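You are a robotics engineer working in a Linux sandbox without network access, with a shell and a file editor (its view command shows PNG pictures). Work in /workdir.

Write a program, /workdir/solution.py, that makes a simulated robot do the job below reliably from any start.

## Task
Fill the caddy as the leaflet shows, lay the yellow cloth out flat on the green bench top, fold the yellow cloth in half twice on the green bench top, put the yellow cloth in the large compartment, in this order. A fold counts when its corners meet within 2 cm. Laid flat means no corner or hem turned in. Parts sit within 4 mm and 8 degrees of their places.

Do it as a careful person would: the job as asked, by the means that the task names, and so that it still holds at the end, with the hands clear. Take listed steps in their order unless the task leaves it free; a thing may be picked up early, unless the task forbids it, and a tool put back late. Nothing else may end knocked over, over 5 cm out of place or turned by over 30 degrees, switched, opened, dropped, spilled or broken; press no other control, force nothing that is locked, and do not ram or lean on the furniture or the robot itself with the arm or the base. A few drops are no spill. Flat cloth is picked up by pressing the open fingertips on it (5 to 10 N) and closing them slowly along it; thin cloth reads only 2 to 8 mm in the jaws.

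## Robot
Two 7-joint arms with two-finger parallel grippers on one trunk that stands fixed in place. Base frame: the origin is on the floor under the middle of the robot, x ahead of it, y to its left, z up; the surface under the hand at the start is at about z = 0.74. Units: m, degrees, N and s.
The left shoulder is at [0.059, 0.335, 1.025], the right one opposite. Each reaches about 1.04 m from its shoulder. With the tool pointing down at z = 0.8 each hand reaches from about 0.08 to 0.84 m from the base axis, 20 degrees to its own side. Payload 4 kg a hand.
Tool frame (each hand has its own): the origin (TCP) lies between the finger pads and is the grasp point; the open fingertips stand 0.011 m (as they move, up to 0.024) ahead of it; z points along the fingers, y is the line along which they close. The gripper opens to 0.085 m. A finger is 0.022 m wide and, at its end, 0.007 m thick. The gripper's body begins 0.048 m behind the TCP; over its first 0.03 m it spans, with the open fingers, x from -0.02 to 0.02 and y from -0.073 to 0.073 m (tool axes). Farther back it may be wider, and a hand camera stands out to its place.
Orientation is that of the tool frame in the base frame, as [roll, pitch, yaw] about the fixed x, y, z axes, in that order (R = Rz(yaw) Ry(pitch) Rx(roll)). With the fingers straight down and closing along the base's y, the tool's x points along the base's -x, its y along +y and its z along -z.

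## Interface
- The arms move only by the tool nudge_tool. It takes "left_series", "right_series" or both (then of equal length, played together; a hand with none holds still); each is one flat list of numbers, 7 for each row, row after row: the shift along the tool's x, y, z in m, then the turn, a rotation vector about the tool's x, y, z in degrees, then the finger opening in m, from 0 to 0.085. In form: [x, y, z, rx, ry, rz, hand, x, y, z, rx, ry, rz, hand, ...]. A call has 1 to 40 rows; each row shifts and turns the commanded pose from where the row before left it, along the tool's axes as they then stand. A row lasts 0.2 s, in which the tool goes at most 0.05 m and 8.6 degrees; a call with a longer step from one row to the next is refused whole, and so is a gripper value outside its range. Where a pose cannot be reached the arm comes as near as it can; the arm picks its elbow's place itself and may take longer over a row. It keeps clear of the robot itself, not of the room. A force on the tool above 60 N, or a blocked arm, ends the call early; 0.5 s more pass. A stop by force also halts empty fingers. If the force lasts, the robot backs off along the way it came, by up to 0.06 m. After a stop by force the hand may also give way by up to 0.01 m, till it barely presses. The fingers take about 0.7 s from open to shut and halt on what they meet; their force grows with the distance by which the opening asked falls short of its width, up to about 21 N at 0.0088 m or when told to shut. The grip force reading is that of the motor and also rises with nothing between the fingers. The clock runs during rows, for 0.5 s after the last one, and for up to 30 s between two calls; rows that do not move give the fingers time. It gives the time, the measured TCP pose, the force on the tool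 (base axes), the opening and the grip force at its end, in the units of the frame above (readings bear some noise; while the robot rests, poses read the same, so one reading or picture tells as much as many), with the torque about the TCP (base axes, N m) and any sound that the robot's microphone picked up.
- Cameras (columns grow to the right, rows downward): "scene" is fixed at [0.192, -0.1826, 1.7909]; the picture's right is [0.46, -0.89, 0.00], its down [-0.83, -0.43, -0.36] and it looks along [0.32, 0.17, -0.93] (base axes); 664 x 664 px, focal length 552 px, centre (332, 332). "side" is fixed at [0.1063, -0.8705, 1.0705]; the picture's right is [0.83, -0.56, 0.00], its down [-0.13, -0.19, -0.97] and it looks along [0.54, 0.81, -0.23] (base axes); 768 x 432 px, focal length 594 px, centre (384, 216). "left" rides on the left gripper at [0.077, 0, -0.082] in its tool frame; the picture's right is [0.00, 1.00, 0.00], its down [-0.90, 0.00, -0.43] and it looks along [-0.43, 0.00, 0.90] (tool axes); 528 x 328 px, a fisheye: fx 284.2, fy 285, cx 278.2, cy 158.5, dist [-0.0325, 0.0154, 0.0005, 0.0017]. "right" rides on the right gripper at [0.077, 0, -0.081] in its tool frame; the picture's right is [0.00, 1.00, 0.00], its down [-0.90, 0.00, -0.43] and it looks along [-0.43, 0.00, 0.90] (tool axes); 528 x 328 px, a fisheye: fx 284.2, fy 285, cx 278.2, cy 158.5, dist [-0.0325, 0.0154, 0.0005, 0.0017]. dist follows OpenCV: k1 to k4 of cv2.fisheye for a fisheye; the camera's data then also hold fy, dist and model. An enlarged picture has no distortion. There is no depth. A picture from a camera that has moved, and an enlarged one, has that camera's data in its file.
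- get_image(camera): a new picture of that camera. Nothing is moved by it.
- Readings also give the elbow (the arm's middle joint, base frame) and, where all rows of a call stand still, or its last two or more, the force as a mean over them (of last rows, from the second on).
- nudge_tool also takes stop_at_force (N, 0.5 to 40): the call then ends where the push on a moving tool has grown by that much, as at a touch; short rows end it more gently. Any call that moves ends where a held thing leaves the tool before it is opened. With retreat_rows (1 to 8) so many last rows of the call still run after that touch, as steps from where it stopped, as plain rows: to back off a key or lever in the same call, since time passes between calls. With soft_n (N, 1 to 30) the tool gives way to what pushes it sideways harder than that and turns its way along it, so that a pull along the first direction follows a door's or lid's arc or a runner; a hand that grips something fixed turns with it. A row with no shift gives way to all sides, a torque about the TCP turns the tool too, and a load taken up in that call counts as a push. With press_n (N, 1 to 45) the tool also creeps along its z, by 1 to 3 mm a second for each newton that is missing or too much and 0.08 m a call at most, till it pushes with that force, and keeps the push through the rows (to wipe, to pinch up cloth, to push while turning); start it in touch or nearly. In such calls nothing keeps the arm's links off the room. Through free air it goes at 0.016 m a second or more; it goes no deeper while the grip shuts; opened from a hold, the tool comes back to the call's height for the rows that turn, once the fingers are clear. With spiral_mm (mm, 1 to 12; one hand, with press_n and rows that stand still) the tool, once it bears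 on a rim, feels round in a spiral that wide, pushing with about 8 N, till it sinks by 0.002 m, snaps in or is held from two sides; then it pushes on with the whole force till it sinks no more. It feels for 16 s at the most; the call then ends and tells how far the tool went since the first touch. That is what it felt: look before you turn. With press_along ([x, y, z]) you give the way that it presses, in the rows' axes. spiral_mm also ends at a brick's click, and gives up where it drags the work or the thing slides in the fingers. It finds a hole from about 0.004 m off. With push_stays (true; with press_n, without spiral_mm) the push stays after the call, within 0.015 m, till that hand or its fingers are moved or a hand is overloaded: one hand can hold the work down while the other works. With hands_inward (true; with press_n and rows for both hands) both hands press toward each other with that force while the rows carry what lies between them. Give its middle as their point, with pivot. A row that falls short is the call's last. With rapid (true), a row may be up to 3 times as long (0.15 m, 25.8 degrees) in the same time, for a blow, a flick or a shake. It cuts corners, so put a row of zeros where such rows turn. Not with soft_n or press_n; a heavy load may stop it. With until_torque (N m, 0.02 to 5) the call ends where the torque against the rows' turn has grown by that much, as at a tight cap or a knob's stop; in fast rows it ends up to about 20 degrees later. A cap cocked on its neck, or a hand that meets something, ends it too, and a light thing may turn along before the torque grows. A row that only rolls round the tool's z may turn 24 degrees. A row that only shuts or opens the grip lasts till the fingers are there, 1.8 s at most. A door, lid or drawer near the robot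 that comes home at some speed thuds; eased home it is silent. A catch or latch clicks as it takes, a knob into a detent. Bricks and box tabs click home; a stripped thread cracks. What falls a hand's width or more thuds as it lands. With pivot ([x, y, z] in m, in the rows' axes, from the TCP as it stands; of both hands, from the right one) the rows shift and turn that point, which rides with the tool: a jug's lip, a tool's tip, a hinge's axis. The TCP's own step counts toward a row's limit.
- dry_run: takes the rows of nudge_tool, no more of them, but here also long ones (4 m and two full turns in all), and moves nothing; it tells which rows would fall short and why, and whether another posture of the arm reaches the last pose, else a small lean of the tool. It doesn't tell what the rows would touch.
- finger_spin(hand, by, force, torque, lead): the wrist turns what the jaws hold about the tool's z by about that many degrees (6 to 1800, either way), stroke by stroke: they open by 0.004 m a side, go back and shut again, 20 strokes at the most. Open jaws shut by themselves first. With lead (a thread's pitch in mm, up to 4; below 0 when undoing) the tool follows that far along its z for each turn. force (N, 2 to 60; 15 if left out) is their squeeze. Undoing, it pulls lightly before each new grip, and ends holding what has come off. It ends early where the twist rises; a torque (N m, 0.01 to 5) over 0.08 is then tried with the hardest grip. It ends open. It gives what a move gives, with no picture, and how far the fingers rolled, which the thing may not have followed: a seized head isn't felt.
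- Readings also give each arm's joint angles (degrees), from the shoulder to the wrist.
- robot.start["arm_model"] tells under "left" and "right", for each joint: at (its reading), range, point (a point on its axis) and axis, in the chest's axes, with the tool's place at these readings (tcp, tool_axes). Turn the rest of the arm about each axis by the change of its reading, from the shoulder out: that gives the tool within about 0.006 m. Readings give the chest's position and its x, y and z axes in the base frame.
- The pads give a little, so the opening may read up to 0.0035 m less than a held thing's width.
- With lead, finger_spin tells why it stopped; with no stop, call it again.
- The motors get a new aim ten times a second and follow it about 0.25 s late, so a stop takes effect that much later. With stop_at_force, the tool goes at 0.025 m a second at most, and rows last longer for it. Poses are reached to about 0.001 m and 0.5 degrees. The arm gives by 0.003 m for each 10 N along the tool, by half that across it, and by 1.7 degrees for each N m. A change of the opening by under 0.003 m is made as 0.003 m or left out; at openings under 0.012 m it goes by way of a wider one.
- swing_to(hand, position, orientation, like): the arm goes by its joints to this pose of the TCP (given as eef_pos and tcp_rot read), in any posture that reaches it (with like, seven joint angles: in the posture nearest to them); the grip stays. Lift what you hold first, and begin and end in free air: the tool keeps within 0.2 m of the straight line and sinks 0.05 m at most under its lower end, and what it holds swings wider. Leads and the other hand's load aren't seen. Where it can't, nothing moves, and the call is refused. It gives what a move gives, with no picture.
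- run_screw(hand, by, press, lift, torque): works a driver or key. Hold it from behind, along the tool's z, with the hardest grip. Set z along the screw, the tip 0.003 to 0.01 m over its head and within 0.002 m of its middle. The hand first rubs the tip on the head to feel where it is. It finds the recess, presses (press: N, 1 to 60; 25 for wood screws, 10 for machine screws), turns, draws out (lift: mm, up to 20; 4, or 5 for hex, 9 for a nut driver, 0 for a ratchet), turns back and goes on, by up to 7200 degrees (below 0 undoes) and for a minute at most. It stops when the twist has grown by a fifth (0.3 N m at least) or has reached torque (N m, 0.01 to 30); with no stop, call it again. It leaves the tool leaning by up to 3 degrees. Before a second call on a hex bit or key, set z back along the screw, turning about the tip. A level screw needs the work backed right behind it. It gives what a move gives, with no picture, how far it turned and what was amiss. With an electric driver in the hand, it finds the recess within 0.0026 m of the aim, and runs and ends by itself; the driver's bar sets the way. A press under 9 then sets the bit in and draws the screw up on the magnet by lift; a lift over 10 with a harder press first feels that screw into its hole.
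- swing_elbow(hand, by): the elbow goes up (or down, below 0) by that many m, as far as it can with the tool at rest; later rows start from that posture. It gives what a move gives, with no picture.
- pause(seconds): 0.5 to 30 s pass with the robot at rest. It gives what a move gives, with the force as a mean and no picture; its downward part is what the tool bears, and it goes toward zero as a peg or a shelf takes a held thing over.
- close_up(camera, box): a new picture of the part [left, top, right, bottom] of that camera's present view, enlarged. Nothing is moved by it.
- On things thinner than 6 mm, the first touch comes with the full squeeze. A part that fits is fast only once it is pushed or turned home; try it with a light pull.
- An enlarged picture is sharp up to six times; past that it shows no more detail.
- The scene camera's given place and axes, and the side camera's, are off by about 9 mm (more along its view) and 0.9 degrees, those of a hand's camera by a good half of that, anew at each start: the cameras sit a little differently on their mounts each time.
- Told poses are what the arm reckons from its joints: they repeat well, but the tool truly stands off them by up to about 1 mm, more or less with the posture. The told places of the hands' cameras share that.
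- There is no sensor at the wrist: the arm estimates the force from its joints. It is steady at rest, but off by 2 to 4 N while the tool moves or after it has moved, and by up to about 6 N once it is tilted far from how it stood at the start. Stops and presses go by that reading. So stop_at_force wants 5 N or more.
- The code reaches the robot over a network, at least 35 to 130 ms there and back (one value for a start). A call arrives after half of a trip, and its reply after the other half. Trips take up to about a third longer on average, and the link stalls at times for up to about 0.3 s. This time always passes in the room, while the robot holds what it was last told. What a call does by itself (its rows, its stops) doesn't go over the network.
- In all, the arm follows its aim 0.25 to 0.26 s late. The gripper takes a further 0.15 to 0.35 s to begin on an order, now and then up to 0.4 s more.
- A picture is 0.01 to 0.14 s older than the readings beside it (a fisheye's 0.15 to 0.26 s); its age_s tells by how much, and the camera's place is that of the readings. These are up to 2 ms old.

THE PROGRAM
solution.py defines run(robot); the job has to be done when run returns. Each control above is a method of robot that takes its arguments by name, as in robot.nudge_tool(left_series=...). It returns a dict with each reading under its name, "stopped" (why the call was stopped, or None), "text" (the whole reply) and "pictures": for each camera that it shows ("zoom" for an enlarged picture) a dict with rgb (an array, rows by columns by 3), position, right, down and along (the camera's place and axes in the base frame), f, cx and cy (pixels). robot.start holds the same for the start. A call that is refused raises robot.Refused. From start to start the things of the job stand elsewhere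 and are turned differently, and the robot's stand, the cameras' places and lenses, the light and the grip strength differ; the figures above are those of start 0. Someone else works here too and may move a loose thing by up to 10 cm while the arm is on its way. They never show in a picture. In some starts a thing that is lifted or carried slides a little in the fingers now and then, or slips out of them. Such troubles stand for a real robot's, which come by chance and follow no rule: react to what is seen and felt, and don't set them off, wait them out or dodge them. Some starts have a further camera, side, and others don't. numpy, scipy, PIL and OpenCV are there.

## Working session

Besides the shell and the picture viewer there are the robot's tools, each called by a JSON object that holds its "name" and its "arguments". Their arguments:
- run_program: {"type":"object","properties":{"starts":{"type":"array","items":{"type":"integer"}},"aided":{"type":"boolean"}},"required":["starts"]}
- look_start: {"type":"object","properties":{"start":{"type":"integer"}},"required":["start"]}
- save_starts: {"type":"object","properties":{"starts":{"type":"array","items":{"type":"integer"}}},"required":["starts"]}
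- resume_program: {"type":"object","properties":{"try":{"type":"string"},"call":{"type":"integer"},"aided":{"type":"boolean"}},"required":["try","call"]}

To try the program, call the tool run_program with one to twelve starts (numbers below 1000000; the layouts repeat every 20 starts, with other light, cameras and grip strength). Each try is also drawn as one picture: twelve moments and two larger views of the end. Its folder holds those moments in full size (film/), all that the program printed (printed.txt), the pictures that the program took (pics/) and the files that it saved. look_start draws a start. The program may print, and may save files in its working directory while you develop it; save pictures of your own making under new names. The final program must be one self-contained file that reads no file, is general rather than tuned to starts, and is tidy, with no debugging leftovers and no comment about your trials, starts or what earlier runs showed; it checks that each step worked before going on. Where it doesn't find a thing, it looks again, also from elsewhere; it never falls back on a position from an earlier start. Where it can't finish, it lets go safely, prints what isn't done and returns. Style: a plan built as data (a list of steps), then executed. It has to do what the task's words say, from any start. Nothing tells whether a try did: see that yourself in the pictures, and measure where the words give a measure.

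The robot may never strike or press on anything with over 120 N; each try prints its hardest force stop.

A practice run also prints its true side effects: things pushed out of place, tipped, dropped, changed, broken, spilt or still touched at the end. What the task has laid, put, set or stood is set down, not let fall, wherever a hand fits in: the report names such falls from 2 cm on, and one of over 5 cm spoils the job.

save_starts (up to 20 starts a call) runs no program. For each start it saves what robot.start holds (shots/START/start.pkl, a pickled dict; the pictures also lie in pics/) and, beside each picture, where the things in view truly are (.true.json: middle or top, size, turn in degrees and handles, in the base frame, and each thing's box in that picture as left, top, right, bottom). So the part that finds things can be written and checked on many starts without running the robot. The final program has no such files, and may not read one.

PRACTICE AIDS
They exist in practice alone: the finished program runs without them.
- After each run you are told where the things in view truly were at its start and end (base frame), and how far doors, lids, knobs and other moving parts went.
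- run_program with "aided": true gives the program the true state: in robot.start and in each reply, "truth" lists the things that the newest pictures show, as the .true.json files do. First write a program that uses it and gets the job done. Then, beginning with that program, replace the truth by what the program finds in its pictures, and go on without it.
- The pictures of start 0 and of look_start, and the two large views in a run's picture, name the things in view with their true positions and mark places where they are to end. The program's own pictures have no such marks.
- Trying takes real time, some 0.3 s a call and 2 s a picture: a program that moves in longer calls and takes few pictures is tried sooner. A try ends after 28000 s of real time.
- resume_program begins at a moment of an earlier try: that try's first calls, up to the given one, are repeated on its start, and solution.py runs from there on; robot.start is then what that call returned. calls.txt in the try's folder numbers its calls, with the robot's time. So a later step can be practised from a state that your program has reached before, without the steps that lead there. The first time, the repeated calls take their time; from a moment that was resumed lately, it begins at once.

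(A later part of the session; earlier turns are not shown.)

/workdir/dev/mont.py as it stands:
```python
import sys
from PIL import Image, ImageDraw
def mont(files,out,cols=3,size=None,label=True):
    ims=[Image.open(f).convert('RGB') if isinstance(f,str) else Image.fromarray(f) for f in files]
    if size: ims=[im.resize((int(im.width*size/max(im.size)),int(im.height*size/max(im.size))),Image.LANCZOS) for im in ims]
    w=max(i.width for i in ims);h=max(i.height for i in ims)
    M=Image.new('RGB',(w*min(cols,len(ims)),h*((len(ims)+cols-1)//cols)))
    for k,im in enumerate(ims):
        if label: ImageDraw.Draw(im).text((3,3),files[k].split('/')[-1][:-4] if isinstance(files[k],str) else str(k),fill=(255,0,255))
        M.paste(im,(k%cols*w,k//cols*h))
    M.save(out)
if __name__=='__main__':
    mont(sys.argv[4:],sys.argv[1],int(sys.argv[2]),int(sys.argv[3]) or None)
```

```bash
cd /workdir/dev; python3 summ.py '125*' 50
```

```text
== 125_start124 762s <! 33 nudge_tool stopped in row 31 (right hand): th> <LOST 0.0> <MISHAP divider it slipped out of the fingers> <REC in caddy? 0.91 -0.101 ([-6.0, 2.2], -1.0)> <REC move 0.0 0.0 [0.36 0.12] 270> <REC take right 0 0.0 0.009 0.07 short 0.0> <REC inspect 1 0.62 0.7 ([-1.4, 0.3], 0.0) 90> <REC hand over right 0.42 0> <REC take right 0 0.06 0.001 0.07 short -0.003> <REC inspect 0 1.0 0.86 ([-1.9, 0.2], -0.1) 0> 
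  LAY@202/401s [0: 0.24] toss w1.6 [1: 0.46] pair w2.4/2.0 [2: 0.96 lack22 min236/377 h19] wipe [3: 0.99 lack9 min278/400 h12] wipe [4: 1.0 lack6 min279/403 h12] 
  F1@258/596s trail-1.0 w2.4/2.0 [5: 300x151 gaps[8, 14] h17] 
  F2@277/650s trail2 w5.2 w4.0 [6: 156x152 max42 [17, 7, 27, 42, 23, 32] h19] 
  STOW@301/710s w4.8 [7: 158x154 max19 [15, 5, 7, 17, 19, 9] h28] <DONE>
== 125_start125 1705s <! 58 nudge_tool stopped in row 9 (right hand): the> <LOST 0.0> <MISHAP cream brush it slipped out of the fingers> <REC inspect 0 0.97 0.88 ([-0.3, 0.4], 0.2) 0> <REC inspect 0 1.0 0.87 ([0.1, 0.7], 0.2) 0> <MISHAP dauber it is not where it was> <REC inspect 0 0.88 0.81 ([-0.1, -0.0], 0) 0> <REC inspect 0 0.91 0.86 ([0.1, 0.3], 0) 0> 
  LAY@173/317s [0: 0.28] toss w1.6 [1: 0.5] pair w2.0/0.0 <MISHAP the fingers did not get hold of it> [2: 0.5] pair w2.3/2.0 [3: 0.98 lack22 min256/368 h24] wipe [4: 0.97 lack21 min264/381 h24] wipe [5: 0.99 lack18 min281/383 h16] pair w1.6/2.3 [6: 0.99 lack19 min266/378 h20] wipe [7: 1.01 lack7 min284/405 h14] 
  F1@268/593s trail-1.0 w2.3/2.3 [8: 301x150 gaps[10, 14] h16] 
  F2@287/653s trail2 w3.1 w4.3 [9: 156x156 max16 [9, 13, 15, 5, 16, 8] h17] 
  STOW@311/720s w2.0 [10: 169x153 max21 [11, 21, 16, 9, 20, 11] h31] <SPOILT it does not lie as it should> 
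  LAY@329/765s [11: 0.28] fetch w2.7 [12: 0.33] toss w0.0 <MISHAP the fingers did not get hold of it> [13: 0.32] toss w2.7 [14: 0.36] pair w0.0/3.9 <MISHAP the fingers did not get hold of it> [15: 0.37] toss w2.7 [16: 0.41] pair w2.3/2.3 [17: 0.56] pair w2.0/2.0 [18: 0.9] wipe <! 445 nudge_tool stopped in row 2 (right hand): th> [19: 0.99 lack11 min277/393 h15] pair w0.8/2.3 <MISHAP the fingers did not get hold of it> [20: 0.95 lack21 min265/378 h15] wipe [21: 0.95 lack23 min266/378 h14] pair w2.0/2.3 [22: 0.99 lack16 min273/377 h11] wipe [23: 1.0 lack8 min283/400 h14] 
  F1@502/1280s trail-1.0 w2.3/2.3 [24: 301x151 gaps[2, 14] h17] 
  F2@521/1336s trail2 w2.3 <MISHAP fold the cloth in half again the fingers di> [25: 291x164 max287 [283, 13, 286, 2, 287, 282] h25] <SPOILT it does not lie as it should> 
  LAY@533/1367s [26: 0.48] pair w2.3/2.0 [27: 0.49] pair-hem w2.3/3.5 [28: 0.44] toss w2.3 [29: 0.42] pair w2.3/0.0 <MISHAP the fingers did not get hold of it> [30: 0.41] pair w2.0/2.3 [31: 0.7] pair w1.6/2.3 [32: 0.98 lack17 min270/376 h14] wipe <! 638 nudge_tool stopped in row 2 (left hand): the> [33: 0.94 lack17 min272/385 h15] pair 
   !    if LAST['clock']>CAP: raise RuntimeError('time cap') 
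   !RuntimeError: time cap
== 125_start126 1701s 
  LAY@181/340s [0: 0.17] toss w0.3 <MISHAP the fingers did not get hold of it> [1: 0.19] toss w1.6 [2: 0.51] pair w1.9/2.4 [3: 0.77] pair w1.6/1.6 [4: 1.0 lack14 min270/389 h10] wipe [5: 1.0 lack8 min281/403 h11] pair w1.9/1.6 [6: 0.99 lack23 min264/377 h11] wipe [7: 1.01 lack6 min283/400 h16] 
  F1@280/626s trail-1.0 w2.4/1.9 [8: 302x150 gaps[6, 25] h21] 
  F2@299/685s trail2 w3.2 w2.4 <MISHAP fold the cloth in half again the fingers di> [9: 286x169 max285 [6, 282, 27, 267, 285, 263] h33] <SPOILT it does not lie as it should> 
  LAY@320/738s [10: 0.46] pair w2.7/2.7 [11: 0.48] pair w1.6/2.7 [12: 0.61] pair same w1.9/1.9 [13: 0.97 lack23 min248/357 h13] wipe <! 383 nudge_tool stopped in row 2 (right hand): th> [14: 0.99 lack20 min267/361 h10] wipe [15: 0.99 lack20 min267/371 h11] wipe [16: 0.99 lack19 min267/375 h10] pair w1.9/2.4 [17: 0.99 lack20 min254/364 h15] wipe [18: 1.01 lack5 min274/399 h19] 
  F1@431/1059s trail-1.0 w2.4/2.4 [19: 299x149 gaps[12, 22] h21] 
  F2@449/1116s trail2 w2.4 <MISHAP fold the cloth in half again the fingers di> [20: 289x154 max279 [275, 12, 272, 23, 279, 269] h22] <SPOILT it does not lie as it should> 
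  LAY@461/1146s [21: 0.48] pair w2.4/2.7 [22: 0.5] pair w2.4/1.9 [23: 0.6] pair w2.4/1.6 [24: 0.99 lack15 min265/375 h17] wipe [25: 1.01 lack8 min278/390 h16] wipe [26: 1.01 lack6 min278/403 h17] 
  F1@536/1380s trail-1.0 w2.4/2.4 [27: 301x151 gaps[12, 15] h15] 
  F2@555/1433s trail2 w3.2 w4.1 [28: 160x154 max30 [12, 30, 18, 5, 21, 14] h19] <SPOILT it does not lie as it should> 
  LAY@578/1486s [29: 0.27] toss <MISHAP the arms stand awkwardly> [30: 0.27] toss w2.7 [31: 0.45] pair w1.6/1.9 [32: 0.48] toss w2.4 [33: 0.39] toss w2.7 
   !    if LAST['clock']>CAP: raise RuntimeError('time cap') 
   !RuntimeError: time cap
== 125_start127 1451s <MISHAP black brush it is not where it was> <REC inspect 0 0.88 0.96 ([-0.1, 1.0], -0.6) 0> <REC inspect 0 1.0 0.9 ([-1.1, -0.3], -0.1) 0> 
  LAY@194/383s [0: 0.18] toss w2.7 [1: 0.28] toss w2.4 [2: 0.39] pair w2.0/1.6 [3: 0.91 lack22 min259/392 h23] wipe <! 249 nudge_tool stopped in row 2 (left hand): the> [4: 0.92 lack32 min261/389 h21] pair w2.4/2.0 [5: 0.99 lack17 min266/389 h17] wipe [6: 0.99 lack16 min276/403 h13] pair w2.0/2.0 [7: 1.0 lack14 min262/386 h20] wipe [8: 1.01 lack5 min277/396 h15] 
  F1@305/745s trail-1.0 w2.4/2.4 [9: 299x150 gaps[17, 17] h20] 
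  F2@324/807s trail2 w2.4 <MISHAP fold the cloth in half again the fingers di> [10: 291x161 max287 [17, 287, 17, 276, 277, 286] h24] <SPOILT it does not lie as it should> 
  LAY@336/838s [11: 0.47] pair w2.7/0.0 <MISHAP the fingers did not get hold of it> [12: 0.47] pair same w2.0/3.2 [13: 0.48] toss w2.0 [14: 0.51] toss w2.4 [15: 0.6] toss w2.4 [16: 0.49] pair w3.2/2.0 [17: 0.64] pair w2.4/2.0 [18: 0.98 lack11 min274/391 h14] pair w2.0/2.0 [19: 0.99 lack13 min271/385 h13] wipe [20: 0.99 lack7 min281/400 h13] 
  F1@475/1274s trail-1.0 w2.4/2.4 [21: 301x151 gaps[16, 18] h21] 
  F2@493/1331s trail2 w3.2 w4.0 [22: 154x152 max26 [8, 26, 17, 7, 22, 11] h22] 
  STOW@517/1399s w3.2 [23: 157x155 max24 [3, 24, 17, 6, 22, 9] h28] <DONE>
== 125_start128 681s 
  LAY@189/363s [0: 0.24] toss w2.0 [1: 0.57] pair w2.0/2.0 [2: 0.98 lack20 min279/384 h11] wipe [3: 1.0 lack10 min282/404 h10] pair w1.5/2.5 [4: 1.01 lack18 min273/384 h18] wipe [5: 1.01 lack4 min288/405 h10] 
  F1@259/568s trail-1.0 <MISHAP fold the cloth in half the arms stand awkwa> [6: 298x297 gaps[288, 290] h10] trail-1.0 <MISHAP fold the cloth in half the arms stand awkwa> [7: 298x297 gaps[288, 290] h10] trail-1.0 <MISHAP fold the cloth in half the arms stand awkwa> [8: 298x297 gaps[288, 290] h10] trail-1.0 <MISHAP fold the cloth in half the arms stand awkwa> <TROUBLE it went amiss time and again>
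== 125_start129 1700s 
  LAY@154/295s [0: 0.23] toss w1.5 [1: 0.4] pair w1.5/2.5 [2: 0.96 lack13 min274/393 h15] pair w1.9/2.5 [3: 0.99 lack15 min272/389 h18] wipe [4: 0.99 lack8 min282/406 h9] pair w1.9/1.9 [5: 1.0 lack12 min280/396 h11] wipe [6: 1.01 lack5 min282/406 h10] 
  F1@241/564s trail-1.0 w2.5/2.5 [7: 302x151 gaps[12, 12] h11] 
  F2@260/625s trail2 w3.7 w2.8 <MISHAP fold the cloth in half again the fingers di> [8: 272x155 max269 [12, 265, 13, 267, 269, 263] h28] <SPOILT it does not lie as it should> 
  LAY@281/668s [9: 0.45] pair w1.9/2.5 [10: 0.51] pair w2.5/2.5 [11: 0.5] pair w0.0/3.1 <MISHAP the fingers did not get hold of it> [12: 0.52] toss w2.5 [13: 0.39] pair w2.8/2.8 [14: 0.47] pair w2.5/7.7 [15: 0.51] pair w1.9/1.9 [16: 0.99 lack23 min269/376 h21] wipe [17: 1.0 lack11 min280/398 h9] pair w1.9/2.5 [18: 0.99 lack15 min271/369 h18] wipe [19: 0.99 lack14 min271/386 h15] wipe [20: 1.0 lack8 min281/399 h15] 
  F1@445/1175s trail-1.0 w2.5/2.5 [21: 301x151 gaps[11, 21] h20] 
  F2@463/1230s trail2 w3.7 w2.8 <MISHAP fold the cloth in half again the fingers di> [22: 271x151 max257 [11, 257, 19, 248, 257, 249] h30] <SPOILT it does not lie as it should> 
  LAY@484/1271s [23: 0.45] pair w2.5/2.8 [24: 0.34] pair w2.5/1.5 [25: 0.68] pair w1.9/2.5 [26: 0.93 lack28 min232/357 h18] wipe [27: 0.93 lack25 min243/374 h20] wipe <! 556 nudge_tool stopped in row 2 (right hand): th> [28: 0.87] wipe [29: 0.88] pair w2.5/1.9 [30: 0.94 lack25 min255/375 h16] wipe [31: 0.95 lack22 min257/396 h15] wipe <! 601 nudge_tool stopped in row 2 (right hand): th> [32: 0.93 lack26 min255/392 h15] pair w1.9/1.9 [33: 0.95 lack23 min249/377 h18] wipe 
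   !    if LAST['clock']>CAP: raise RuntimeError('time cap') 
   !RuntimeError: time cap
== 125_start130 1703s 
  LAY@186/368s [0: 0.21] toss w2.8 [1: 0.48] pair w2.8/0.0 <MISHAP the fingers did not get hold of it> [2: 0.48] pair w3.2/1.6 [3: 0.87] wipe [4: 0.98 lack10 min285/402 h13] pair w1.6/2.4 [5: 1.0 lack14 min274/383 h14] wipe [6: 1.01 lack6 min280/396 h14] 
  F1@269/604s trail-1.0 w2.4/2.4 [7: 300x150 gaps[11, 15] h20] 
  F2@287/657s trail2 w2.0 <MISHAP fold the cloth in half again the fingers di> [8: 294x162 max289 [289, 13, 280, 16, 288, 282] h25] <SPOILT it does not lie as it should> 
  LAY@300/686s [9: 0.48] pair w2.8/1.6 [10: 0.52] pair w2.0/1.6 [11: 0.62] pair w2.0/2.4 [12: 0.62] pair w1.6/2.0 [13: 0.99 lack8 min276/401 h15] pair w1.6/2.4 [14: 0.98 lack23 min259/385 h18] wipe [15: 0.99 lack9 min280/396 h16] pair w1.6/2.0 [16: 0.99 lack14 min280/393 h13] pair w1.6/2.0 [17: 0.99 lack15 min267/379 h13] wipe [18: 1.0 lack11 min284/394 h16] pair w2.4/1.6 [19: 0.99 lack25 min260/379 h17] wipe [20: 1.0 lack9 min276/403 h13] pair w2.0/2.4 [21: 0.99 lack14 min274/388 h16] wipe [22: 1.0 lack11 min281/399 h16] pair w2.4/1.6 [23: 0.98 lack21 min271/387 h14] wipe [24: 1.0 lack10 min282/401 h13] wipe [25: 1.0 lack9 min283/402 h13] 
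  F1@527/1364s trail-1.0 w2.0/2.4 [26: 299x149 gaps[12, 31] h20] 
  F2@546/1420s trail2 w2.4 <MISHAP fold the cloth in half again the fingers di> [27: 292x156 max288 [286, 10, 282, 31, 280, 288] h22] <SPOILT it does not lie as it should> 
  LAY@558/1456s [28: 0.48] pair w2.8/2.4 [29: 0.5] pair w2.0/2.4 [30: 0.97 lack19 min270/374 h18] wipe <! 602 nudge_tool stopped in row 2 (right hand): th> [31: 0.97 lack11 min282/395 h13] pair w2.4/1.6 [32: 0.96 lack19 min268/390 h12] wipe <! 628 nudge_tool stopped in row 2 (left hand): the> [33: 0.99 lack12 min281/399 h12] pair w1.6/2.0 
   !    if LAST['clock']>CAP: raise RuntimeError('time cap') 
   !RuntimeError: time cap
== 125_start131 1706s <MISHAP cream brush it is not where it was> <REC inspect 0 1.0 0.96 ([0.3, -0.8], -0.7) 0> <REC inspect 0 1.0 0.87 ([0.7, 0.0], 0.1) 0> 
  LAY@153/295s [0: 0.18] toss w2.3 [1: 0.36] pair w2.3/3.6 [2: 0.57] pair same <MISHAP the arms stand awkwardly> [3: 0.58] pair same <MISHAP the arms stand awkwardly> [4: 0.58] toss w1.7 [5: 0.29] toss w1.7 [6: 0.31] toss w2.1 [7: 0.42] pair w2.3/3.2 [8: 0.92 lack59 min224/327 h31] pair w2.3/2.1 [9: 0.97 lack46 min241/298 h17] wipe [10: 0.99 lack14 min275/387 h21] wipe [11: 1.0 lack8 min280/393 h21] 
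  F1@301/771s trail-1.0 <MISHAP fold the cloth in half the arms stand awkwa> [12: 299x297 gaps[280, 284] h21] trail-1.0 <MISHAP fold the cloth in half the arms stand awkwa> [13: 299x297 gaps[280, 284] h21] trail-1.0 <MISHAP fold the cloth in half the arms stand awkwa> [14: 299x297 gaps[280, 284] h21] trail-1.0 w2.3/2.3 [15: 304x154 gaps[22, 25] h24] 
  F2@352/935s trail2 w2.3 <MISHAP fold the cloth in half again the fingers di> [16: 296x164 max294 [20, 284, 24, 275, 294, 266] h25] <SPOILT it does not lie as it should> 
  LAY@364/961s [17: 0.5] pair w2.3/2.3 [18: 0.5] pair w2.3/3.2 [19: 0.49] toss w2.3 [20: 0.46] pair w2.1/2.1 [21: 0.44] pair w9.2/2.1 [22: 0.9] wipe <! 458 nudge_tool stopped in row 2 (left hand): the> [23: 0.98 lack10 min278/395 h17] pair w2.1/2.1 [24: 1.0 lack12 min270/386 h12] pair w9.2/2.1 [25: 0.99 lack12 min265/374 h18] wipe <! 505 nudge_tool stopped in row 2 (right hand): th> [26: 0.95 lack14 min275/390 h19] pair w1.7/2.3 <! 519 nudge_tool stopped in row 1 (left hand): the> <MISHAP it slipped out of the fingers> [27: 0.36] pair same w1.7/2.3 <unreachable? left [0.6774 0.3388 1.0456] 53 [-58. > [28: 0.72] toss w2.1 [29: 0.44] pair-hem w2.1/3.6 [30: 0.3] toss w2.1 
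   !    if LAST['clock']>CAP: raise RuntimeError('time cap') 
   !RuntimeError: time cap
== 125_start132 1702s 
  LAY@183/362s [0: 0.22] toss w2.4 [1: 0.38] pair w1.6/1.9 <! 211 nudge_tool stopped in row 31 (right hand): t> <MISHAP it slipped out of the fingers> [2: 0.43] pair same w1.9/1.9 [3: 0.98 lack13 min274/397 h10] pair w1.6/2.4 [4: 0.99 lack22 min246/365 h22] wipe [5: 0.99 lack11 min281/389 h17] wipe [6: 0.98 lack8 min281/393 h17] pair w2.4/1.6 [7: 0.99 lack16 min273/387 h14] wipe [8: 0.99 lack7 min284/402 h10] 
  F1@300/721s trail-1.0 w2.4/2.4 [9: 303x150 gaps[4, 6] h14] 
  F2@319/781s trail2 w5.3 w3.2 [10: 168x168 max37 [18, 24, 35, 15, 37, 24] h32] <SPOILT it does not lie as it should> 
  LAY@344/852s [11: 0.28] toss w2.4 [12: 0.31] toss w2.4 [13: 0.35] pair w2.4/0.0 <MISHAP the fingers did not get hold of it> [14: 0.35] pair w2.4/0.0 <MISHAP the fingers did not get hold of it> [15: 0.35] toss w1.9 [16: 0.3] toss w1.9 [17: 0.51] toss w1.6 [18: 0.42] pair w1.9/1.9 [19: 0.97 lack14 min277/381 h17] wipe [20: 0.98 lack13 min276/383 h16] pair w1.6/1.9 [21: 0.98 lack12 min278/392 h13] pair w1.9/1.9 [22: 0.99 lack21 min270/379 h13] wipe [23: 0.99 lack11 min280/390 h10] pair w1.6/1.9 [24: 0.99 lack11 min280/395 h10] pair w2.4/1.9 [25: 0.99 lack24 min271/377 h13] wipe [26: 0.99 lack10 min281/390 h10] wipe [27: 0.99 lack10 min281/392 h10] 
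  F1@563/1479s trail1.0 w2.4/2.4 [28: 302x150 gaps[11, 15] h17] 
  F2@581/1536s trail2 w1.9 <MISHAP fold the cloth in half again the fingers di> [29: 296x157 max294 [282, 15, 288, 13, 294, 276] h20] <SPOILT it does not lie as it should> 
  LAY@593/1566s [30: 0.48] pair w1.9/1.9 [31: 0.5] pair w2.9/2.9 [32: 0.6] pair 
   !    if LAST['clock']>CAP: raise RuntimeError('time cap') 
   !RuntimeError: time cap
== 125_start133 667s <MISHAP dauber it is not where it was> <REC inspect 0 0.91 0.87 ([0.2, -0.1], 0) 0> <REC inspect 0 0.91 0.89 ([0.0, 0.0], 0) 0> 
  LAY@167/308s [0: 0.22] toss w2.0 [1: 0.45] toss w2.0 [2: 0.45] pair w2.0/2.0 [3: 0.99 lack15 min277/398 h13] wipe [4: 0.99 lack7 min282/404 h12] 
  F1@228/485s trail-1.0 w2.3/2.3 [5: 301x151 gaps[5, 9] h11] 
  F2@247/546s trail2 w4.0 w5.6 [6: 153x152 max15 [12, 12, 7, 12, 15, 14] h22] 
  STOW@271/617s w4.9 [7: 158x155 max16 [15, 11, 9, 11, 16, 15] h29] <DONE>
== 125_start134 1267s <MISHAP red tin it is not where it was> <REC inspect 0 1.0 0.9 ([0.1, 0.7], 0) 0> <REC inspect 0 0.92 0.95 ([0.9, -0.3], 0) 0> 
  LAY@162/314s [0: 0.24] toss w2.5 [1: 0.61] pair w2.5/2.5 [2: 0.74] pair w1.3/2.5 <! 206 nudge_tool stopped in row 18 (left hand): th> <MISHAP it slipped out of the fingers> [3: 0.35] pair w2.5/2.5 [4: 0.56] toss w1.5 [5: 0.47] pair same w1.5/2.5 [6: 0.97 lack18 min277/388 h17] wipe [7: 0.99 lack9 min282/404 h16] pair w1.5/2.0 [8: 0.99 lack13 min260/384 h19] wipe [9: 0.98 lack13 min265/391 h19] wipe [10: 1.0 lack11 min281/394 h15] pair w1.5/1.5 [11: 0.99 lack11 min279/402 h10] pair w2.0/2.5 [12: 1.0 lack18 min276/384 h13] wipe [13: 0.99 lack11 min279/395 h13] pair w2.5/1.5 [14: 0.99 lack19 min274/389 h14] wipe [15: 1.0 lack11 min283/400 h9] pair w1.5/2.5 [16: 0.99 lack24 min274/380 h13] wipe [17: 0.99 lack10 min278/393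 h15] pair w2.7/2.0 [18: 0.99 lack25 min268/381 h16] wipe [19: 1.0 lack10 min283/400 h10] 
  F1@431/1094s trail-1.0 w2.5/2.5 [20: 301x149 gaps[9, 9] h15] 
  F2@451/1154s trail2 w3.2 w3.5 [21: 155x152 max20 [13, 7, 9, 15, 20, 6] h21] 
  STOW@476/1218s w3.5 [22: 160x158 max17 [12, 5, 5, 15, 17, 5] h28] <DONE>
== 125_start135 1701s <! 58 nudge_tool stopped in row 14 (right hand): th> <LOST 0.0> <MISHAP cream brush it slipped out of the fingers> <REC inspect 2 1.0 0.52 ([0.0, -0.4], 0.1) 180> <REC inspect 2 1.0 0.86 ([0.5, 0.0], 0.2) 180> <REC move 0.0 0.0 [0.48 0.  ] 270> <REC take right 0 0.0 0.019 0.07200000000000001 sho> <REC inspect 2 1.0 0.75 ([-0.3, -0.5], 0.2) 180> <REC move 50 0.0 [0.51 0.  ] 270> <REC take left 0 0.0 0.022 0.069 short 0.002> <! 83 nudge_tool stopped in row 15 (left hand): the> <LOST 0.0> <MISHAP cream brush it slipped out of the fingers> <REC in caddy? 0.04 -0.065 ([388.9, 133.8], -65.0)> <REC inspect 2 1.0 0.9 ([1.2, -0.5], -0.3) 180> <REC move 50 0.0 [0.51 0.  ] 270> <REC take left 0 0.0 0.022 0.069 short 0.001> <! 107 nudge_tool stopped in row 5 (left hand): the> <LOST 0.0> <MISHAP cream brush it slipped out of the fingers> <REC in caddy? 0.09 -0.087 ([484.2, -46.7], -41.0)> <REC inspect 2 1.0 0.9 ([0.7, -0.3], -0.2) 180> <REC move 50 0.0 [0.51 0.  ] 270> <REC take left 0 0.0 0.022 0.069 short 0.001> <REC inspect 1 0.57 0.87 ([0.3, 1.4], -0.2) 95> <REC move 50 0.0 [0.51 0.  ] 90> <REC take left 0 0.0 0.019 0.07200000000000001 shor> <REC inspect 0 0.97 0.75 ([-0.0, -1.4], -0.0) 0> <! 219 nudge_tool stopped in row 24 (left hand): th> <LOST 0.0> <MISHAP dauber it slipped out of the fingers> <REC inspect 0 0.91 0.67 ([0.3, 0.6], 0) 0> 
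  LAY@274/574s [0: 0.2] toss w2.3 [1: 0.48] pair w2.1/2.1 [2: 0.72] pair w0.8/2.1 <MISHAP the fingers did not get hold of it> [3: 0.71] pair w4.0/1.7 [4: 0.7] toss w2.1 [5: 0.47] pair w1.7/2.3 [6: 0.57] pair w2.3/1.7 [7: 0.99 lack20 min272/388 h14] wipe [8: 0.99 lack9 min280/401 h14] pair w1.7/2.1 [9: 0.99 lack17 min265/390 h21] wipe [10: 0.99 lack8 min281/400 h11] 
  F1@424/1025s trail-1.0 w2.3/2.1 [11: 305x151 gaps[11, 16] h24] 
  F2@444/1086s trail2 w2.7 <MISHAP fold the cloth in half again the fingers di> [12: 292x160 max285 [15, 279, 12, 273, 285, 267] h25] <SPOILT it does not lie as it should> 
  LAY@457/1114s [13: 0.48] pair w2.3/2.1 [14: 0.5] pair w2.7/2.3 [15: 0.52] toss w2.1 [16: 0.47] pair w2.1/2.7 [17: 0.93 lack27 min254/371 h22] wipe <! 533 nudge_tool stopped in row 2 (right hand): th> [18: 0.94 lack17 min269/376 h19] wipe [19: 0.94 lack19 min269/382 h19] pair w2.3/1.3 <! 557 nudge_tool stopped in row 19 (left hand): th> <MISHAP it slipped out of the fingers> [20: 0.28] toss w0.8 <MISHAP the fingers did not get hold of it> [21: 0.29] toss w7.6 [22: 0.38] pair-hem w1.7/3.2 [23: 0.53] pair w1.7/2.1 [24: 0.96 lack20 min260/372 h16] wipe [25: 0.96 lack18 min261/383 h16] pair w1.7/1.7 
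   !    if LAST['clock']>CAP: raise RuntimeError('time cap') 
   !RuntimeError: time cap
```

```bash
cd /workdir/dev; python3 summ.py '120*' 40 | grep -v "^==" | grep -E "F1|F2|STOW" | cut -c1-260; sed -n '/def crease/,/---- stowing/p' src_bak_2315/80_cloth.py; grep -h "dry" ../runs/125*/log.txt | grep -v "every row" | cut -c1-330
```

```text
  F1@253/569s trail1.0 w2.4/2.4 [6: 301x150 gaps[6, 7] h9] 
  F2@270/622s trail2 w2.1 [7: 235x175 max164 [120, 164, 59, 85, 132, 109] h35] <SPOILT it does not lie as it should> 
  F1@359/904s trail-1.0 w2.4/2.4 [14: 301x151 gaps[8, 17] h18] 
  F2@378/967s trail2 w2.4 [15: 159x150 max99 [99, 68, 19, 31, 48, 82] h42] <SPOILT it does not lie as it should> 
  F1@525/1444s trail1.0 w2.4/2.4 
  F1@272/583s trail-1.0 w2.3/2.3 [6: 300x148 gaps[7, 10] h13] 
  F2@290/641s trail2 w2.9 [7: 155x152 max17 [17, 7, 3, 8, 10, 10] h25] 
  STOW@305/693s w3.6 [8: 161x156 max18 [18, 7, 5, 6, 11, 12] h29] <DONE>
  F1@306/800s trail-1.0 w2.3/2.3 [12: 302x153 gaps[3, 10] h13] 
  F2@324/858s trail2 w2.3 [13: 155x154 max31 [4, 14, 31, 22, 11, 19] h22] 
  STOW@340/905s w2.9 [14: 166x157 max44 [9, 14, 28, 44, 16, 38] h35] <SPOILT it does not lie within the compar> 
  F1@273/673s trail-1.0 w2.4/2.4 [8: 303x151 gaps[3, 15] h15] 
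  F2@290/725s trail2 w2.4 [9: 164x162 max54 [36, 20, 22, 36, 54, 12] h26] <SPOILT it does not lie as it should> 
  F1@421/1160s trail-1.0 w2.4/2.4 [19: 300x149 gaps[3, 14] h13] 
  F2@439/1220s trail2 w4.1 [20: 158x156 max22 [20, 4, 18, 18, 22, 19] h20] <SPOILT it does not lie as it should> 
  F1@253/601s trail-1.0 w2.3/2.3 [8: 302x151 gaps[3, 12] h13] 
  F2@270/659s trail2 w2.3 [9: 155x149 max26 [5, 6, 26, 25, 3, 21] h25] 
  STOW@285/698s w2.0 [10: 166x150 max44 [9, 13, 27, 44, 20, 35] h36] <DONE>
  F1@332/834s trail-1.0 w2.6/2.6 [14: 302x151 gaps[6, 15] h15] 
  F2@349/888s trail2 w2.6 [15: 152x152 max14 [9, 5, 4, 14, 11, 7] h25] 
  STOW@363/932s w2.6 [16: 163x153 max22 [6, 13, 4, 22, 18, 17] h37] <DONE>
  F1@255/563s trail-1.0 w2.4/2.4 [8: 299x149 gaps[9, 17] h11] 
  F2@273/626s trail2 w2.8 [9: 159x155 max27 [14, 10, 16, 27, 22, 16] h26] <SPOILT it does not lie as it should> 
  F1@408/1038s trail-1.0 w2.4/2.4 [21: 303x149 gaps[7, 11] h23] 
  F2@427/1103s trail2 w4.4 [22: 155x152 max18 [18, 11, 5, 15, 12, 11] h24] 
  STOW@441/1147s w4.4 [23: 157x154 max16 [11, 15, 4, 8, 9, 16] h29] <DONE>
  F1@261/614s trail-1.0 w2.3/2.3 <! 271 nudge_tool stopped in row 21 (left> <STOPPED stopped in row 21 (left hand): t> <MISHAP fold the cloth in half the hands > [7: 310x112 gaps[9, 34] h34] <SPOILT it does not lie as it should> 
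  F1@445/1206s trail-1.0 w4.9/2.3 <MISHAP fold the cloth in half the finger> [21: 300x268 gaps[259, 259] h16] <SPOILT it does not lie as it should> 
  F1@517/1434s trail-1.0 w2.3/5.6 <MISHAP fold the cloth in half the finger> [28: 300x267 gaps[247, 256] h24] <SPOILT it does not lie as it should> 
  F1@221/502s trail-1.0 w2.3/2.3 [6: 301x151 gaps[5, 22] h20] 
  F2@239/560s trail2 w2.3 [7: 158x152 max20 [14, 7, 17, 7, 20, 13] h23] 
  STOW@254/609s w2.9 [8: 159x157 max14 [4, 9, 14, 12, 11, 13] h26] <DONE>
[586]   dry left hand would fall short: row 8 (row 8: the arm would meet the other arm; short by 0.058 m and 17.0 degrees; another posture of the arm reaches the last pose)
[614]   dry right hand would fall short: row 6, 7, 8 (row 6: the arm would meet the other arm; short by 0.035 m and 1.0 degrees; another posture of the arm reaches the last pose)
[643]   dry left hand would fall short: row 8 (row 8: the arm would meet the other arm; short by 0.056 m and 16.0 degrees; another posture of the arm reaches the last pose)
[673]   dry right hand would fall short: row 6, 7, 8 (row 6: the arm would meet the other arm; short by 0.016 m and 0.0 degrees; another posture of the arm reaches the last pose)
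[788]   dry left hand would fall short: row 8 (row 8: the arm would meet the other arm; short by 0.035 m and 10.0 degrees; another posture of the arm reaches the last pose)
[819]   dry right hand would fall short: row 7 (row 7: the arm would meet the other arm; short by 0.041 m and 0.0 degrees; another posture of the arm reaches the last pose)
[848]   dry left hand would fall short: row 8 (row 8: the arm would meet the other arm; short by 0.061 m and 17.0 degrees; another posture of the arm reaches the last pose)
```

```bash
cd /workdir
cat dev/e34.py dev/e35.py dev/lastn.sh dev/gal2.py; ls dev/cache
```

```text
def pinch(F,hold,script):
    """script: (from,to,rows,press or None,height)"""
    rig,arm=F.rig,hold.arm; out=[]
    rig.go(arm,hold.on_bench(0.006,script[0][0]),speed=0.15)
    for k,(a,b,rows,press,h) in enumerate(script):
        ops=list(np.linspace(a,b,rows+1)) if a!=b else [a]
        lead=3 if k==0 else 2
        asked=[a]*(lead-1)+ops+[b]*2; reached=[a]*(lead+1)+ops
        if press:
            z=arm.aim.pos[2]+fingertip(a)*arm.aim.axes[2,2]-BENCH
            rig.play({arm:[(hold.on_bench(z,now),nx) for now,nx in zip(reached,asked)]},press_n=press)
        else:
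            rig.play({arm:[(hold.on_bench(h,now),nx) for now,nx in zip(reached,asked)]})
        out.append((round(arm.width*1000,1),round(float(arm.pose.pos[2]+fingertip(arm.width)*arm.pose.axes[2,2]-BENCH)*1000,1),round(arm.force[2])))
    return out
def ease(F,hold,lift):
    rig,arm=F.rig,hold.arm
    rig.play({arm:[(arm.aim.shifted(0.001*min(r,6)*UP),0.0) for r in range(1,9)]}); w=arm.width
    rig.go(arm,hold.on_bench(lift),speed=0.1,still=2)
    return round(w*1000,1),round(arm.width*1000,1)
@exp
def run(robot):
    place=prep(robot,'46'); rig=place.rig; F=Folder(place); k=variant(); arm=rig.left
    F.where=Spot(np.array([0.44,0.017]),90.0); sheet=F.see(); spot=sheet.spot; log(sheet.size,spot)
    u=toward(spot.yaw); u=u*np.sign(u[1]); sp=-across(u)
    inset,lift,press2=PLANS[k]
    mid=spot.xy; p=mid+(sheet.size[1]/2-inset)*sp
    watch(place,rig.right,at_height(mid,BENCH),45,0.3)
    hold=Hold(arm,Nip(p,u,span=0.042,still=0.0),1,0)
    place.reach(arm,hold.on_bench(0.05,0.042),opening=0.042,speed=0.24)
    out=pinch(F,hold,[(0.042,0,7,9,0)]); robot.get_image(camera='left'); peek(place,rig.right,at_height(mid,BENCH),0.16)
    log('spine',out,ease(F,hold,lift)); robot.get_image(camera='left'); peek(place,rig.right,at_height(mid,BENCH),0.16)
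    F.shake_off({arm:hold.on_bench(0.006)},speed=0.1); rig.grip({arm:0.03},3); F.shake_off({arm:hold.on_bench(0.05,0.03)})
    robot.get_image(camera='left'); peek(place,rig.right,at_height(mid,BENCH),0.16); zs(robot,'pre',None)
    hold=Hold(arm,Nip(mid,u,span=0.042,still=0.0),1,0)
    rig.go(arm,hold.on_bench(0.05,0.042),opening=0.042)
    out=pinch(F,hold,[(0.042,0,7,press2,0)])
    log('mid',out,ease(F,hold,0.04)); robot.get_image(camera='left'); peek(place,rig.right,at_height(mid,BENCH),0.16)
PLANS=[(0.012,0.04,6),(0.025,0.04,6)]
@exp
def run(robot):
    place=prep(robot,'46'); rig=place.rig; F=Folder(place)
    F.where=Spot(np.array([0.44,0.017]),90.0); F.layers=2; F.closed=np.array([1.0,0])
    F.see()
    r=robot.dry_run(left_series=[0,0,0.1,0,0,0,0.05, 0,-0.3,0,0,0,0,0.05, 0,-0.5,0,0,0,0,0.05],right_series=[0,0,0,0,0,0,0.05,0,0.3,0,0,0,0,0.05,0,0.3,0,0,0,0,0.05]); log(r)
    r=robot.dry_run(left_series=[0,0,0.02,0,0,0,0.05]); log(r)
    F.fold_again(); zs(robot,'F2',None); F.stow(); zs(robot,'ST',None)
#!/bin/bash
# lastn.sh N pattern cols size: logs of the newest N runs and a montage of their own pictures matching pattern
cd /workdir/dev; python3 - "$@" <<'PY'
import sys,glob,pickle,os,re
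from mont import mont
n=int(sys.argv[1]); pat=sys.argv[2] if len(sys.argv)>2 else ''; ims=[]
if os.path.exists('/workdir/my/a.png'): os.remove('/workdir/my/a.png')
for d in sorted(glob.glob('/workdir/runs/*'))[-n:]:
    print('==',d[14:]); print(''.join(l[:230].rstrip()+'\n' for l in open(d+'/log.txt') if not re.search(os.environ.get('SKIP','^$'),l)),end='')
    if pat and os.path.exists(d+'/shots.pkl'): ims+=[s['pic']['rgb'] for s in pickle.load(open(d+'/shots.pkl','rb')) if re.search(pat,s['cam'])]
if ims: mont(ims[-int(os.environ.get('NMAX',24)):],'/workdir/my/a.png',int(sys.argv[3]),int(sys.argv[4]))
PY
"""gal2.py run:idx,idx ... : charts with true corners"""
import sys,pickle,glob,numpy as np,cv2
from mont import mont
def draw(d,i,R=None,px=1.6):
    S,M=pickle.load(open(glob.glob('/workdir/runs/'+d+'*')[0]+'/sheets.pkl','rb')); s=S[i]
    im=np.clip(np.float32(s['tint'])*np.array([75,100,80]),0,255).astype(np.uint8)
    c=(s['line'].min(0)+s['line'].max(0))/2; R=R or (s['line'].max(0)-s['line'].min(0)).max()/2+0.015
    k=440/(2*R); A=np.array([[s['cell']*k,0,(s['corner'][0]-c[0]+R)*k],[0,-s['cell']*k,(c[1]+R-s['corner'][1])*k]])
    im=cv2.warpAffine(im,A,(440,440),flags=cv2.INTER_CUBIC); im=np.clip((im.astype(float)-60)*1.5+40,0,255).astype(np.uint8)
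    P=lambda p:(int((p[0]-c[0]+R)*k),int((c[1]+R-p[1])*k))
    if s['truth']:
        for j,p in enumerate(s['truth']['own_corners']):
            col=[(255,0,0),(0,0,255),(255,255,255),(0,0,0)][j]; cv2.circle(im,P(p),3,col,-1); cv2.putText(im,'%d:%d'%(j,round((p[2]-.74)*1000)),(5+60*j,435),0,0.5,col,1)
    for n,nips,xy,yaw in M:
        nxt=S[i+1]['n'] if i+1<len(S) else 1e9
        if s['n']<=n<nxt:
            for p,v in nips: cv2.arrowedLine(im,P(p-0.02*v),P(p+0.0*v),(255,0,255),1,tipLength=0.3)
    cv2.putText(im,'%s:%d'%(d[-3:],i),(200,14),0,0.5,(255,255,255),1)
    return im
if __name__=='__main__':
    ims=[draw(a.split(':')[0],int(i)) for a in sys.argv[2:] for i in a.split(':')[1].split(',')]
    mont(ims,'/workdir/my/a.png',int(sys.argv[1]),440)
b0.pkl
b1.pkl
b10.pkl
b11.pkl
b12.pkl
b13.pkl
b14.pkl
b15.pkl
b16.pkl
b17.pkl
b18.pkl
b19.pkl
b2.pkl
b3.pkl
b4.pkl
b5.pkl
b6.pkl
b7.pkl
b8.pkl
b9.pkl
feat.pkl
pairs.npy
place_45.pkl
place_46.pkl
sh_065_start41.pkl
sh_065_start42.pkl
sh_065_start44.pkl
sh_065_start45.pkl
sh_065_start46.pkl
sh_065_start47.pkl
sh_065_start49.pkl
sh_065_start50.pkl
sh_066_start41.pkl
sh_066_start42.pkl
sh_066_start44.pkl
sh_066_start45.pkl
sh_066_start46.pkl
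sh_066_start47.pkl
sh_066_start49.pkl
sh_080_start41.pkl
sh_080_start42.pkl
sh_080_start44.pkl
sh_080_start45.pkl
sh_080_start46.pkl
sh_080_start49.pkl
sh_080_start53.pkl
sh_080_start54.pkl
trust.npy
```

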